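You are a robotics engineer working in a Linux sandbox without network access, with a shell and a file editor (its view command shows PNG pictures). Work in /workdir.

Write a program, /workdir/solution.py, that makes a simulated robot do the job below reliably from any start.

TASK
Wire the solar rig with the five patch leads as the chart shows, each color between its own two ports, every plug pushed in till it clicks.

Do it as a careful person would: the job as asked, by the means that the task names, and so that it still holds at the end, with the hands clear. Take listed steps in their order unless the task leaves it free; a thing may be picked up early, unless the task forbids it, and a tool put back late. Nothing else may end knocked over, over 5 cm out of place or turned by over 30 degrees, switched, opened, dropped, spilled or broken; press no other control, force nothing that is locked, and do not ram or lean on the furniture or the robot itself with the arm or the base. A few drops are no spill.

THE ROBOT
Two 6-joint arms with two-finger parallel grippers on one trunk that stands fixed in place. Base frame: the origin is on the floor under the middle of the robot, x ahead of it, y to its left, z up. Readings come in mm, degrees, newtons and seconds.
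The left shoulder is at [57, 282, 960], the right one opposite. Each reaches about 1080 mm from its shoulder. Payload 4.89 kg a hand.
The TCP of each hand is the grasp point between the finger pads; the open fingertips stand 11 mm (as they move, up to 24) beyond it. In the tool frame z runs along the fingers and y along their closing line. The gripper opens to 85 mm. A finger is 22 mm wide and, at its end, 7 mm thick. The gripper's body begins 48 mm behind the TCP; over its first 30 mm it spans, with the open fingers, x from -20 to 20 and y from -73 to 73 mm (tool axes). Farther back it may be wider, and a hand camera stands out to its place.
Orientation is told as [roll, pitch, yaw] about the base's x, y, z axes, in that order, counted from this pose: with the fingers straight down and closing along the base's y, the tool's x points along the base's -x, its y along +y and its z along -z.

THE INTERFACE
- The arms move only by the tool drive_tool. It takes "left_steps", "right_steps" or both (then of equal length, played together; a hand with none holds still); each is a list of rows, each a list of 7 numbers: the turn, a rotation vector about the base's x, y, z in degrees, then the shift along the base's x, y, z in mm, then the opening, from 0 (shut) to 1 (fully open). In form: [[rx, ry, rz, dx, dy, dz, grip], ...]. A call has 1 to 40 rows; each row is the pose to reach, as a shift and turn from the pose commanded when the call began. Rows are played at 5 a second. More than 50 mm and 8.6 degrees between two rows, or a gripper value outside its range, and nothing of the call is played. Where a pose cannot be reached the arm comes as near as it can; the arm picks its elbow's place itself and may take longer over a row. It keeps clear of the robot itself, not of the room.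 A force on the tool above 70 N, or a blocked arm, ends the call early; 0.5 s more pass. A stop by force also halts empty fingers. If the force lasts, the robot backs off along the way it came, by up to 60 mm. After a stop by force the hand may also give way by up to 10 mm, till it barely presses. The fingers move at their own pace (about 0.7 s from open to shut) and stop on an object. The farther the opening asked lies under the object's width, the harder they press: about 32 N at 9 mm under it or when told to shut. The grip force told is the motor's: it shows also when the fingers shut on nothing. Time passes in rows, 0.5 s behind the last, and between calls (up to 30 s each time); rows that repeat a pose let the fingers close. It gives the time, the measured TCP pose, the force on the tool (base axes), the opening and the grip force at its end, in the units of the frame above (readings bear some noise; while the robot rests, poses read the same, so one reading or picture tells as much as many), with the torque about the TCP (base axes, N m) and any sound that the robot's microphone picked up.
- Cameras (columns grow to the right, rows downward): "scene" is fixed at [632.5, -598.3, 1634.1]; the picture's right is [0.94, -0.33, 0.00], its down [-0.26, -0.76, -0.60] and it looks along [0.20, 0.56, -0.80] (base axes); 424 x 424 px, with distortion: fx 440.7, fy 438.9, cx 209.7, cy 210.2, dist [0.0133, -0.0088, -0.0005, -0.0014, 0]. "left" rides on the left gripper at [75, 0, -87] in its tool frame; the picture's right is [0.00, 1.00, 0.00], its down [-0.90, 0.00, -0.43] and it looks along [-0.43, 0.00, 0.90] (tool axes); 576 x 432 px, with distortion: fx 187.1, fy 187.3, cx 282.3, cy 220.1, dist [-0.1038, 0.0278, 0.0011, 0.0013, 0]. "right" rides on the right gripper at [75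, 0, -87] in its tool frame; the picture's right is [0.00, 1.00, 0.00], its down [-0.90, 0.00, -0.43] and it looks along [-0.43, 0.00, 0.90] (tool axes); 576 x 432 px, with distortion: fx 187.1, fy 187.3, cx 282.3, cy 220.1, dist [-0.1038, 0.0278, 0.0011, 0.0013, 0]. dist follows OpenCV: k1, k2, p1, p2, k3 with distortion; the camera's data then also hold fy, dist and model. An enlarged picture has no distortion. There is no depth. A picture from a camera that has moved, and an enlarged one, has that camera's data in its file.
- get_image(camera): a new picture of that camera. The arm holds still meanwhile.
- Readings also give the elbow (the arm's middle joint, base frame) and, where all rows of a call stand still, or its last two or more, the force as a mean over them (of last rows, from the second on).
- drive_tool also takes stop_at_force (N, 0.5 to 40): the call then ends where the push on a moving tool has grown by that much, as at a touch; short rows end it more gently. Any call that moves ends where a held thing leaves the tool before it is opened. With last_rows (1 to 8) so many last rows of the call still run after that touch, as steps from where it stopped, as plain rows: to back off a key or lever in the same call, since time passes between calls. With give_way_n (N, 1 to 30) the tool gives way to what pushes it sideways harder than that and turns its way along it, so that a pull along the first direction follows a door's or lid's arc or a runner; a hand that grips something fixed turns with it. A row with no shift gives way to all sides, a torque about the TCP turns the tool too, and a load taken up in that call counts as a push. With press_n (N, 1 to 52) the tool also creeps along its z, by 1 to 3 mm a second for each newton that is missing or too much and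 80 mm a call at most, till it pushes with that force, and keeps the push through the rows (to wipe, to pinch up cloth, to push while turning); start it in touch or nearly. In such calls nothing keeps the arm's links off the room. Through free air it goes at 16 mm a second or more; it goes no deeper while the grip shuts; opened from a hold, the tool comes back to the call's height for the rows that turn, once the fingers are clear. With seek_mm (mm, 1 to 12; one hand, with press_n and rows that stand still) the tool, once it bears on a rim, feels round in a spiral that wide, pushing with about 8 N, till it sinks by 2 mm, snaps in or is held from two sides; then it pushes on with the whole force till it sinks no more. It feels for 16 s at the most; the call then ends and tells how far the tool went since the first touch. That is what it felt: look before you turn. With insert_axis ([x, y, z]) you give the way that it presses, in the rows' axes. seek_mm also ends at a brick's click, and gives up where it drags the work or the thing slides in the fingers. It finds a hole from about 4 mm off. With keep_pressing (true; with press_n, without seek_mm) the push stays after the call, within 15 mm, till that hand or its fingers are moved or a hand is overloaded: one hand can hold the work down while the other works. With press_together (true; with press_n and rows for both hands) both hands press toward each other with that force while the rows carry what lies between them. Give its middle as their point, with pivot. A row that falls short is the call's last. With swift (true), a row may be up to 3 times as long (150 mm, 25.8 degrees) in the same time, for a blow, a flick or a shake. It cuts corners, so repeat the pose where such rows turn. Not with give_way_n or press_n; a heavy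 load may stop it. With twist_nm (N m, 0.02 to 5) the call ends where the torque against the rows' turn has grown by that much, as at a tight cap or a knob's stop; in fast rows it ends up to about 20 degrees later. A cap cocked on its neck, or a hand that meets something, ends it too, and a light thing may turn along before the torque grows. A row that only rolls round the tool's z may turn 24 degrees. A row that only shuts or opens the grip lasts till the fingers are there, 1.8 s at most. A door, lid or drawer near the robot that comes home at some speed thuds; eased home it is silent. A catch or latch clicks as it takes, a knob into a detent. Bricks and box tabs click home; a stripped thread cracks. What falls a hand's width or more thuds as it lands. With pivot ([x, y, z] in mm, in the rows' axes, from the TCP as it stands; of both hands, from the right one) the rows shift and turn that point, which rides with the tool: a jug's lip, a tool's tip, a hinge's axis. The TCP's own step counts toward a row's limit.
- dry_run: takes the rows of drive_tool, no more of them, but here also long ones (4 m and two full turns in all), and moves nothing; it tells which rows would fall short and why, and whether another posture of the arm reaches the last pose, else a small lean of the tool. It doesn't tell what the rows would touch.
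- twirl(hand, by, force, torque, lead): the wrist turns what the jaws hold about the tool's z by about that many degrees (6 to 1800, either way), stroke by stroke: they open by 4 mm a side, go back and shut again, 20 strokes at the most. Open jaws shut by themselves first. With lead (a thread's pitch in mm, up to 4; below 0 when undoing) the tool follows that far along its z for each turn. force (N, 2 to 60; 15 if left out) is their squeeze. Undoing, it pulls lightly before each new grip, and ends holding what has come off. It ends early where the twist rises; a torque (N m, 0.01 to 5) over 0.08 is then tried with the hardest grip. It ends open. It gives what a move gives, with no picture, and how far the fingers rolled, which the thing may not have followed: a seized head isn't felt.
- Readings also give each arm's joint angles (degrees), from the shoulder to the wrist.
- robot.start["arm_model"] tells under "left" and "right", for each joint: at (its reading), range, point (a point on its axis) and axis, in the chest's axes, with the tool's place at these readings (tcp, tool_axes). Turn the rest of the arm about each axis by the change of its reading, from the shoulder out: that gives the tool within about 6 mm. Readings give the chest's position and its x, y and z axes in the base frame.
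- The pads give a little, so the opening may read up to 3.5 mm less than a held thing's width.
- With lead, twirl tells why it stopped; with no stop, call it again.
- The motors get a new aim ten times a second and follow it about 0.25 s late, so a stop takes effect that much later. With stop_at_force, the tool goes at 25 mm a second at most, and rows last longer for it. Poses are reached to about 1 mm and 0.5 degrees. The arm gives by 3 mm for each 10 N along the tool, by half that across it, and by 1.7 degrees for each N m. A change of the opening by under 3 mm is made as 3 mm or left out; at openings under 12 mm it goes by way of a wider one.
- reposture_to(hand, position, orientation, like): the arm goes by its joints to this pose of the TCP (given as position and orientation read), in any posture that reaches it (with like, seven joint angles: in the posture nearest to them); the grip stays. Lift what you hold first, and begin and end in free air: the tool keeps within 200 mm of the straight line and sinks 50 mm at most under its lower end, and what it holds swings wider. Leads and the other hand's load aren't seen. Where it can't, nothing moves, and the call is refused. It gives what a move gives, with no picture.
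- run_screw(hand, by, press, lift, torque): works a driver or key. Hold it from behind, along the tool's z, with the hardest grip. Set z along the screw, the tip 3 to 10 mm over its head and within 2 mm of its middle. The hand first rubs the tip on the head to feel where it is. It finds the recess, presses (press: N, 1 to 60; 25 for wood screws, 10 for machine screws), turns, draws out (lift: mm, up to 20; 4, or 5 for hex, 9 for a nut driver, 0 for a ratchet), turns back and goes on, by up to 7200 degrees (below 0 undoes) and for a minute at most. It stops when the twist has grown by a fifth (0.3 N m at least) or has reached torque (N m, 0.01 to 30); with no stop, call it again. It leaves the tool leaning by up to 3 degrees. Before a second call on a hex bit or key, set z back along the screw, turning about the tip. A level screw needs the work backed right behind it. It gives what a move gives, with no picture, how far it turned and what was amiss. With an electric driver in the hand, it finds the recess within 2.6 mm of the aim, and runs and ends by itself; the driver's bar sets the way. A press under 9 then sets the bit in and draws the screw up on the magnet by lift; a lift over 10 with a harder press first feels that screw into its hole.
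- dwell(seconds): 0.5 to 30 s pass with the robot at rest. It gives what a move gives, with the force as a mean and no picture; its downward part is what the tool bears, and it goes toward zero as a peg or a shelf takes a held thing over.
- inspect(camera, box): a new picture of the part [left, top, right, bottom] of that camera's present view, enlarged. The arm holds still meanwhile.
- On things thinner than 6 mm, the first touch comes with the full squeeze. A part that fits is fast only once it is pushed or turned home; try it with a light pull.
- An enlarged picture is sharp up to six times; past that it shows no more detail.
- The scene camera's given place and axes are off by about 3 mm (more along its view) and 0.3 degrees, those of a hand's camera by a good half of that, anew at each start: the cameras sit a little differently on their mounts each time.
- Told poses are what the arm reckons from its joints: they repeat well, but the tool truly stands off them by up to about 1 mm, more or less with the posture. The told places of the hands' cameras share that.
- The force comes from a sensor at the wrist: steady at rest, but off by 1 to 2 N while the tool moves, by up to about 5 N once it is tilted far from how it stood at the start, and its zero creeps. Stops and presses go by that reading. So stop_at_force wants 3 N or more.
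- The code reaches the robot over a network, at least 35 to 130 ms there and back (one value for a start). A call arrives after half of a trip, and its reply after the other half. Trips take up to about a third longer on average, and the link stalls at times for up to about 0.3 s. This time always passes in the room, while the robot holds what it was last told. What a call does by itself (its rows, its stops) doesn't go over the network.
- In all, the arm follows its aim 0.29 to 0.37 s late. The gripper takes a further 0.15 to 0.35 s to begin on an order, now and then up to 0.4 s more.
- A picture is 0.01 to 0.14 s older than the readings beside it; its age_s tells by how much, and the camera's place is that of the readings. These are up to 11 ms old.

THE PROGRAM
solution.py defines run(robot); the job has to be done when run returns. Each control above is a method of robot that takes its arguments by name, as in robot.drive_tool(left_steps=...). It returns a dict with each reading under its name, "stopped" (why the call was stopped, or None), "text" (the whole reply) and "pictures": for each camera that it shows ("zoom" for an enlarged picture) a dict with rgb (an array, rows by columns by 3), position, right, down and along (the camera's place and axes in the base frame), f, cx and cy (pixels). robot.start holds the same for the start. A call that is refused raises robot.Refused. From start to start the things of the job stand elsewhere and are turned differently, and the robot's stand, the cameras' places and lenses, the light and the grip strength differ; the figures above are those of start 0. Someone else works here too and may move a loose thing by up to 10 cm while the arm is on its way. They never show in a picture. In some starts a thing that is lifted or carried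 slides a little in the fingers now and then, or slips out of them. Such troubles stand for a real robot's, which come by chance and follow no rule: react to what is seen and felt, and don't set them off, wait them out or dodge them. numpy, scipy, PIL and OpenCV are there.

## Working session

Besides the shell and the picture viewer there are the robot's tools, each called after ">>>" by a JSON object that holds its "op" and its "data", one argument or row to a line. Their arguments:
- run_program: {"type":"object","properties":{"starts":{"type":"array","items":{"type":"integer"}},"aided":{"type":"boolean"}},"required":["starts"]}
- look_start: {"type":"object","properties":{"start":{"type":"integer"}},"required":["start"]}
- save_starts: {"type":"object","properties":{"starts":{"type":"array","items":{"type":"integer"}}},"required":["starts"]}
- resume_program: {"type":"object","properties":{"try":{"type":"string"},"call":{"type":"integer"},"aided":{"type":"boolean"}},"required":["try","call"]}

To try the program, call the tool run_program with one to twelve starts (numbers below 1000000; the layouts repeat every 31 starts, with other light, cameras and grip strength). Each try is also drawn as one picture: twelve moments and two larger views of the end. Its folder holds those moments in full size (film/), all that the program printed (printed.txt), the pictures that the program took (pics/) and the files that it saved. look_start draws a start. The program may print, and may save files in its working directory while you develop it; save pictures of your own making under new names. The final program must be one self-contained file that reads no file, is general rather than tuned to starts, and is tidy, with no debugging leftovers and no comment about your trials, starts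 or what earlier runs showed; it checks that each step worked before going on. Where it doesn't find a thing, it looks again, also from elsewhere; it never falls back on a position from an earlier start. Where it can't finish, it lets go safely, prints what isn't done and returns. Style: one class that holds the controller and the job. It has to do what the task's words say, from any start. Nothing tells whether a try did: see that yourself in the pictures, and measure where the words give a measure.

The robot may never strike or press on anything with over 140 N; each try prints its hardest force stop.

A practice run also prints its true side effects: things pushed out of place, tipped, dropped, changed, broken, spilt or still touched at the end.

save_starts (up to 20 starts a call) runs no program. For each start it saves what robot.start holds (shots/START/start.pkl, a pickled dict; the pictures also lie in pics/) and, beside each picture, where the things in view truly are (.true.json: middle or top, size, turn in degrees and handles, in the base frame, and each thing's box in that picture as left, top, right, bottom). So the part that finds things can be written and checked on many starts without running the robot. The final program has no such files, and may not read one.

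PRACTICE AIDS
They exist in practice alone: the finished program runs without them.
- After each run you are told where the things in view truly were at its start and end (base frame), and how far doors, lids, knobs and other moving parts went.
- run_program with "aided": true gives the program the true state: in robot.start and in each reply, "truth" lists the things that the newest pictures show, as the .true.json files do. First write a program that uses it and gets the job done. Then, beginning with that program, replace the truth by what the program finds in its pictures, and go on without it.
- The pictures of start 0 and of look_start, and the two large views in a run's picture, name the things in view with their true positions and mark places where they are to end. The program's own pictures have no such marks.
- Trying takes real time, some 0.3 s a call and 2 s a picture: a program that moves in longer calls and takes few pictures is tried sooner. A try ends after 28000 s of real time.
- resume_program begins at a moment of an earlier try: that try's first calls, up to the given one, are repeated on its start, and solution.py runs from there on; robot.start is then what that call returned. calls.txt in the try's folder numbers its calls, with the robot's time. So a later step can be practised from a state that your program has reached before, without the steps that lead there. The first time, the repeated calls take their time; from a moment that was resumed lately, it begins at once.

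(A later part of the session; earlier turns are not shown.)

>>> {"op": "run_program", "data": {
  "starts": [0,1]
}}

```text
start 0: the program ran to its end; ended at 417 s after 289 calls; force stops 0; side effects: none; picture: runs/008_start0/film.png
truly, at the start (base frame, mm): yellow patch lead middle [652.0, 265.0, 743.0]; yellow patch plug middle [703.0, 377.0, 746.0], turned -52.0 degrees; yellow patch plug middle [772.0, 287.0, 746.0], turned -52.0 degrees; red patch lead middle [672.0, 118.0, 744.0]; red patch plug middle [791.0, 150.0, 746.0], turned -105.0 degrees; red patch plug middle [756.0, 14.0, 747.0], turned -118.0 degrees; purple patch lead middle [718.0, 9.0, 743.0]; purple patch plug middle [813.0, 87.0, 746.0], turned -79.0 degrees; purple patch plug middle [835.0, -25.0, 746.0], turned -78.0 degrees; blue patch lead middle [700.0, -164.0, 743.0]; blue patch plug middle [796.0, -85.0, 746.0], turned -78.0 degrees; blue patch plug middle [820.0, -196.0, 746.0], turned -78.0 degrees; green patch lead middle [759.0, -359.0, 743.0]; green patch plug middle [845.0, -272.0, 745.0], turned -72.0 degrees; green patch plug middle [880.0, -380.0, 745.0], turned -72.0 degrees; black jack insert middle [687.0, 515.0, 758.0], turned -78.0 degrees
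truly, at the end (base frame, mm): yellow patch lead middle [724.0, 265.0, 759.0]; yellow patch plug middle [800.0, 383.0, 777.0], turned -78.0 degrees; yellow patch plug middle [841.0, 187.0, 776.0], turned -79.0 degrees; red patch lead middle [734.0, 189.0, 759.0]; red patch plug middle [822.0, 280.0, 776.0], turned -78.0 degrees; red patch plug middle [851.0, 138.0, 777.0], turned -78.0 degrees; purple patch lead middle [766.0, 19.0, 759.0]; purple patch plug middle [861.0, 89.0, 776.0], turned -78.0 degrees; purple patch plug middle [881.0, -9.0, 777.0], turned -78.0 degrees; blue patch lead middle [803.0, -149.0, 758.0]; blue patch plug middle [893.0, -57.0, 776.0], turned -78.0 degrees; blue patch plug middle [922.0, -199.0, 776.0], turned -79.0 degrees; green patch lead middle [823.0, -223.0, 760.0]; green patch plug middle [901.0, -107.0, 776.0], turned -78.0 degrees; green patch plug middle [941.0, -303.0, 776.0], turned -79.0 degrees; brass panel nut middle [558.0, 578.0, 765.0], turned -78.0 degrees
0.0], 6)]
spot green [(0.84, [882.0, -369.0], -48), (0.83, [882.0, -369.0], -48), (0.79, [881.0, -367.0], -48)]
== LOGGER USB 271.4
spot green [(0.86, [881.0, -368.0], -48), (0.85, [881.0, -368.0], -48)]
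close [ 881.  -367.6  746.1] [  0.4  -0.5 -46.2] 1.0
touch True [-0.4  0.5 -1.1]
low [ 880.8 -367.3  747.5] [  0.6   0.4 -46.2] 0.97
width 16.8
sight [0.  0.1 0.5] [ 0.2 -1.9 -0.6] [-0.1 -0.8 -0.2] 0.98
press 18 False 5.3 [ 0.1 -0.1] [-15.9  -2.3   2.8]
press 24 True 10.0 [-0.1 -0. ] [-21.2  -4.8   2.7]
spot yellow [(0.82, [774.0, 285.0], 30), (0.82, [774.0, 285.0], 30), (0.61, [766.0, 282.0], -150), (0.46, [790.0, 412.0], 12), (0.46, [790.0, 412.0], 12)]
spot red [(0.83, [757.0, 12.0], -24), (0.83, [757.0, 12.0], -24), (0.81, [791.0, 149.0], -12), (0.81, [791.0, 149.0], -12), (0.53, [909.0, -514.0], 96), (0.49, [903.0, -462.0], -156), (0.48, [903.0, -462.0], -156), (0.48, [924.0, -466.0], 114)]
== REGULATOR PANEL 307.8
spot yellow [(0.87, [773.0, 289.0], 30), (0.86, [773.0, 289.0], 30)]
close [772.7 289.1 746.2] [-0.  -0.8 31.3] 1.0
touch True [-0.   0.7  0.5]
low [772.5 288.9 747.9] [ 0.2 -1.5 31.3] 0.93
width 13.1
sight [ 0.   0.  -0.1] [-0.1  1.8 -0.2] [-0.   0.6  0. ] 0.81
press 18 False 6.0 [-0.4  0.3] [-17.3  -1.2   3.6]
press 24 True 10.6 [-0.3  0.3] [-20.1  -2.2   3.7]
spot red [(0.83, [756.0, 16.0], -24), (0.82, [792.0, 151.0], -12), (0.82, [792.0, 151.0], -12), (0.82, [756.0, 16.0], -24), (0.53, [908.0, -510.0], 96), (0.49, [922.0, -462.0], 114), (0.49, [922.0, -462.0], 114), (0.48, [901.0, -458.0], -156)]
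== BATTERY DC 349.0
spot red [(0.84, [792.0, 152.0], -12), (0.83, [791.0, 152.0], -12)]
close [791.1 151.5 748.1] [  0.8  -1.4 -15.1] 1.0
touch True [-0.3 -0.4 -1.1]
low [791.2 151.5 747.9] [  0.4  -0.8 -15.1] 0.99
width 12.9
sight [0.  0.  0.2] [ 1.3  2.  -0.3] [-0.  -0.8 -0. ] 0.96
press 18 False 6.2 [ 0.4 -0.2] [-16.7  -1.6   3.9]
press 24 True 10.3 [ 0.5 -0.2] [-23.   -3.1   3.8]
spot red [(0.82, [757.0, 19.0], -42), (0.81, [758.0, 20.0], -36), (0.52, [909.0, -512.0], 96), (0.49, [901.0, -458.0], -156), (0.49, [901.0, -458.0], -156), (0.49, [924.0, -463.0], 114), (0.46, [934.0, -505.0], 96)]
== REGULATOR BATTERY 384.7
spot red [(0.84, [758.0, 19.0], -42), (0.83, [758.0, 19.0], -42)]
close [757.8  19.2 748.1] [  0.4   0.9 -39.5] 1.0
touch True [ 0.4  0.  -1.7]
low [757.7  19.2 748.5] [ -0.8   1.4 -39.7] 0.92
width 13.1
sight [0.  0.1 0.2] [ 1.2  2.2 -0.4] [-0.   0.4 -0.3] 0.96
press 18 True 9.9 [ 0.3 -0. ] [-11.9   0.3   2.3]
missing set()

start 1: the program ran to its end; ended at 324 s after 231 calls; force stops 0; side effects: none; picture: runs/008_start1/film.png
truly, at the start (base frame, mm): yellow patch lead middle [655.0, 363.0, 743.0]; yellow patch plug middle [757.0, 431.0, 746.0], turned -84.0 degrees; yellow patch plug middle [768.0, 317.0, 746.0], turned -84.0 degrees; red patch lead middle [663.0, 158.0, 743.0]; red patch plug middle [757.0, 235.0, 746.0], turned -78.0 degrees; red patch plug middle [780.0, 124.0, 746.0], turned -78.0 degrees; purple patch lead middle [718.0, 9.0, 743.0]; purple patch plug middle [812.0, 87.0, 746.0], turned -78.0 degrees; purple patch plug middle [835.0, -25.0, 746.0], turned -78.0 degrees; blue patch lead middle [750.0, -148.0, 743.0]; blue patch plug middle [846.0, -70.0, 746.0], turned -78.0 degrees;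 blue patch plug middle [869.0, -181.0, 746.0], turned -78.0 degrees; green patch lead middle [736.0, -228.0, 744.0]; green patch plug middle [827.0, -147.0, 745.0], turned -76.0 degrees; green patch plug middle [854.0, -257.0, 745.0], turned -76.0 degrees; brass panel nut middle [570.0, 520.0, 765.0], turned -78.0 degrees
truly, at the end (base frame, mm): yellow patch lead middle [724.0, 265.0, 760.0]; yellow patch plug middle [801.0, 383.0, 776.0], turned -78.0 degrees; yellow patch plug middle [841.0, 187.0, 776.0], turned -78.0 degrees; red patch lead middle [733.0, 192.0, 757.0]; red patch plug middle [822.0, 280.0, 776.0], turned -78.0 degrees; red patch plug middle [851.0, 138.0, 775.0], turned -78.0 degrees; purple patch lead middle [766.0, 20.0, 758.0]; purple patch plug middle [861.0, 89.0, 776.0], turned -78.0 degrees; purple patch plug middle [881.0, -9.0, 776.0], turned -78.0 degrees; blue patch lead middle [750.0, -148.0, 743.0]; blue patch plug middle [846.0, -70.0, 746.0], turned -78.0 degrees; blue patch plug middle [869.0, -181.0, 746.0], turned -78.0 degrees; green patch lead middle [736.0, -228.0, 744.0]; green patch plug middle [827.0, -147.0, 745.0], turned -76.0 degrees; green patch plug middle [854.0, -257.0, 745.0], turned -76.0 degrees; brass panel nut middle [558.0, 578.0, 765.0], turned -78.0 degrees
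6, [864.0, -184.0], 12)]
spot green [(0.82, [855.0, -259.0], 12), (0.82, [855.0, -259.0], 12), (0.82, [828.0, -148.0], 12), (0.82, [828.0, -148.0], 12), (0.64, [851.0, -260.0], 12), (0.62, [823.0, -149.0], 12)]
== ROUTER LAN 287.4
HITCH the left hand fell short: out of reach
spot blue [(0.83, [846.0, -72.0], 12), (0.81, [847.0, -72.0], 12), (0.78, [869.0, -183.0], 12), (0.77, [869.0, -183.0], 12), (0.77, [845.0, -72.0], 12), (0.51, [856.0, -186.0], 12)]
spot green [(0.82, [855.0, -259.0], 12), (0.82, [855.0, -259.0], 12), (0.81, [828.0, -148.0], 12), (0.81, [828.0, -148.0], 12), (0.64, [824.0, -150.0], 12), (0.63, [851.0, -260.0], 12)]
== ROUTER LAN 293.1
HITCH the left hand fell short: out of reach
spot blue [(0.82, [846.0, -72.0], 12), (0.8, [869.0, -183.0], 12), (0.8, [847.0, -72.0], 12), (0.78, [869.0, -183.0], 12), (0.7, [842.0, -73.0], 12), (0.57, [860.0, -185.0], 12)]
spot green [(0.82, [855.0, -259.0], 12), (0.82, [855.0, -259.0], 12), (0.81, [828.0, -148.0], 12), (0.81, [828.0, -148.0], 12), (0.63, [851.0, -260.0], 12), (0.62, [823.0, -150.0], 12)]
== ROUTER LAN 298.1
HITCH the left hand fell short: out of reach
spot blue [(0.82, [846.0, -72.0], 12), (0.81, [869.0, -183.0], 12), (0.8, [847.0, -72.0], 12), (0.78, [869.0, -183.0], 12), (0.75, [868.0, -184.0], 12), (0.67, [841.0, -73.0], 12)]
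spot green [(0.83, [855.0, -259.0], 12), (0.82, [855.0, -259.0], 12), (0.81, [828.0, -148.0], 12), (0.81, [828.0, -148.0], 12), (0.64, [851.0, -260.0], 12), (0.62, [823.0, -149.0], 12)]
== ROUTER LAN 303.7
HITCH the left hand fell short: out of reach
spot blue [(0.82, [846.0, -72.0], 12), (0.8, [847.0, -72.0], 12), (0.79, [869.0, -183.0], 12), (0.77, [869.0, -183.0], 12), (0.68, [841.0, -73.0], 12), (0.64, [864.0, -184.0], 12)]
spot green [(0.81, [855.0, -259.0], 12), (0.81, [855.0, -259.0], 12), (0.81, [828.0, -149.0], 12), (0.81, [828.0, -149.0], 12), (0.72, [853.0, -259.0], 12), (0.62, [823.0, -150.0], 12)]
== ROUTER LAN 309.4
HITCH the left hand fell short: out of reach
spot blue [(0.82, [846.0, -72.0], 12), (0.8, [847.0, -72.0], 12), (0.78, [869.0, -183.0], 12), (0.78, [869.0, -183.0], 12), (0.67, [841.0, -73.0], 12), (0.47, [854.0, -186.0], 12)]
spot green [(0.83, [855.0, -259.0], 12), (0.82, [855.0, -259.0], 12), (0.82, [828.0, -148.0], 12), (0.82, [828.0, -148.0], 12), (0.68, [825.0, -149.0], 12), (0.64, [851.0, -260.0], 12)]
== ROUTER LAN 315.2
HITCH the left hand fell short: out of reach
missing {'ROUTER USB', 'ROUTER LAN', 'LOGGER USB', 'CAMERA LAN'}
```

```bash
cd /workdir; ls runs
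```

```text
003_start0
004_start0
005_start0
006_start0
007_start0
008_start0
008_start1
```

```bash
cd /workdir; grep -v ^spot runs/008_start0/printed.txt | head -62; echo; grep -v ^spot runs/008_start1/printed.txt | grep -E 'rig|calib|sight|HITCH|==' | head -24
```

```text
rig left [892.  45. 776.] 11.5 0.96456707
calib left 20 [-7.58  1.23  2.    0.14 -0.21  0.32  1.47 -0.09 -0.1  -0.03] [884.33191674  44.69008154 777.99740007] 11.639118859517207 [0.23 0.52 1.28]
rig right [892.  42. 776.] 11.5 0.9667424
calib right 20 [-6.96  1.1   1.59  0.09 -0.03  0.53  0.55 -0.05  0.1  -0.02] [884.96026676  41.68731866 777.58587748] 11.593829488481443 [0.18 0.48 0.89]
== SOLAR OUT 56.6
close [702.5 378.7 746. ] [-0.1 -0.7 37.7] 1.0
touch True [ 0.7 -0.   0.5]
low [702.3 378.7 746.9] [ 0.5 -4.1 37.8] 0.64
width 12.9
sight [ 0.   0.2 -0.3] [-0.1  2.1  0.2] [-0.   2.5  0.1] 0.88
press 18 False 6.5 [-0.1  0.4] [-19.1  -2.8   4.4]
press 24 False 7.0 [-0.1  0.3] [-23.8  -3.8   5.4]
press 30 True 10.1 [0.1 0.3] [-26.8  -5.    5.2]
== REGULATOR LOAD 99.2
close [813.2  87.9 746.8] [-0.  -0.5 11.4] 1.0
touch True [ 0.9 -0.6 -0.1]
low [813.   88.  747.7] [ 1.1 -1.6 11.6] 0.96
width 12.9
sight [0.  0.  0.1] [ 0.4  1.9 -0. ] [-0.   0.3 -0. ] 0.97
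press 18 True 10.2 [-0.3 -0.3] [-14.8   2.1   1.9]
== ROUTER POWER 129.8
close [835.9 -23.8 746.9] [-0.4 -0.5 11.6] 1.0
touch True [-0.6 -0.1  0.3]
low [835.7 -23.7 747.8] [ 1.  -2.9 11.8] 0.72
width 13.1
sight [ 0.  -0.2  0.2] [ 1.   1.8 -0.1] [-0.   1.4 -0.2] 0.92
press 18 True 9.7 [-0.3  0.2] [-13.2   2.2   1.5]
== ROUTER LAN 160.9
close [793.7 -83.8 748.2] [-0.1 -2.  12.4] 0.98
touch True [ 0.5  0.5 -1.4]
low [793.6 -83.8 748.7] [ 0.7 -0.8 12.5] 0.99
width 15.2
sight [ 0.  -0.2  0. ] [ 0.8  2.  -0.8] [-0.  -0.9  0. ] 0.89
press 18 False 10.8 [-0.2  0.7] [-12.6   2.3   0.9]
press 24 True 12.7 [-0.   0.7] [-24.3   4.3   2.7]
== ROUTER USB 195.7
close [ 845.9 -272.9  747.2] [-0.7 -1.  17.7] 0.97
touch True [-0.3 -0.4 -2.3]
low [ 845.9 -272.9  747.4] [ 0.1  0.  17.7] 0.97
width 17.2
sight [-0.   0.3  0.3] [ 0.9 -1.5 -0.6] [ 0.  -1.   0.2] 0.96
press 18 False 7.2 [0.2 0.2] [-10.6  -1.7   1.5]
press 24 True 9.2 [0.2 0.3] [-23.8  -5.1   3.8]
== CAMERA LAN 236.9
close [ 821.1 -197.3  747.7] [ 0.  -1.3 -2.1] 1.0
touch True [ 0.7 -0.4 -1.9]
low [ 821.  -197.4  748.1] [-0.4 -1.  -2.2] 1.0
width 15.2
sight [0.  0.  0.5] [-0.3 -1.7  0.3] [-0.   1.   0.2] 0.98
press 18 False 9.6 [0.  0.4] [-11.1  -3.3   3.1]
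press 24 True 13.9 [0.4 0.5] [-21.7  -5.6   4.4]
== LOGGER USB 271.4
close [ 881.  -367.6  746.1] [  0.4  -0.5 -46.2] 1.0
touch True [-0.4  0.5 -1.1]
low [ 880.8 -367.3  747.5] [  0.6   0.4 -46.2] 0.97
width 16.8
sight [0.  0.1 0.5] [ 0.2 -1.9 -0.6] [-0.1 -0.8 -0.2] 0.98
press 18 False 5.3 [ 0.1 -0.1] [-15.9  -2.3   2.8]
press 24 True 10.0 [-0.1 -0. ] [-21.2  -4.8   2.7]
== REGULATOR PANEL 307.8
close [772.7 289.1 746.2] [-0.  -0.8 31.3] 1.0
touch True [-0.   0.7  0.5]

rig left [889.  45. 776.] 11.5 0.96344334
calib left 20 [-4.14 -1.63  0.01  0.15 -1.28 -0.43  1.35  0.07 -0.04  0.11] [885.2713331   42.58271436 776.00780763] 11.651832669652366 [0.3  0.57 0.75]
rig right [889.  45. 776.] 11.5 0.9571124
calib right 20 [-5.25 -0.4   0.65  0.07 -0.92  0.35 -1.99 -0.08 -0.03  0.08] [883.93653092  43.56460432 776.64740795] 11.567964431532744 [0.2  0.41 0.71]
== SOLAR OUT 57.9
sight [0.  0.  0.4] [ 0.6 -1.5 -0.7] [-0.   0.2 -0.1] 0.8
== BATTERY DC 94.6
sight [0.  0.  0.2] [ 1.1 -1.3 -0.6] [ 0.  -1.4  0.2] 0.93
== REGULATOR PANEL 129.7
sight [ 0.  -0.1  0.2] [ 0.4 -1.5 -0.4] [ 0.  -0.7 -0. ] 0.74
== REGULATOR LOAD 164.2
sight [0.  0.  0.2] [ 1.3 -1.7 -0.9] [-0.  -1.6 -0.1] 0.85
== REGULATOR BATTERY 197.7
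sight [0.  0.  0.3] [ 0.9 -1.4 -1.2] [-0.  -3.6  0.2] 0.93
== ROUTER POWER 232.0
sight [0.  0.  0.2] [ 0.6 -1.4 -0.8] [-0.  -1.9  0. ] 0.8
== ROUTER LAN 267.1
HITCH the left hand fell short: out of reach
== ROUTER LAN 272.1
HITCH the left hand fell short: out of reach
== ROUTER LAN 277.1
HITCH the left hand fell short: out of reach
== ROUTER LAN 282.4
HITCH the left hand fell short: out of reach
```

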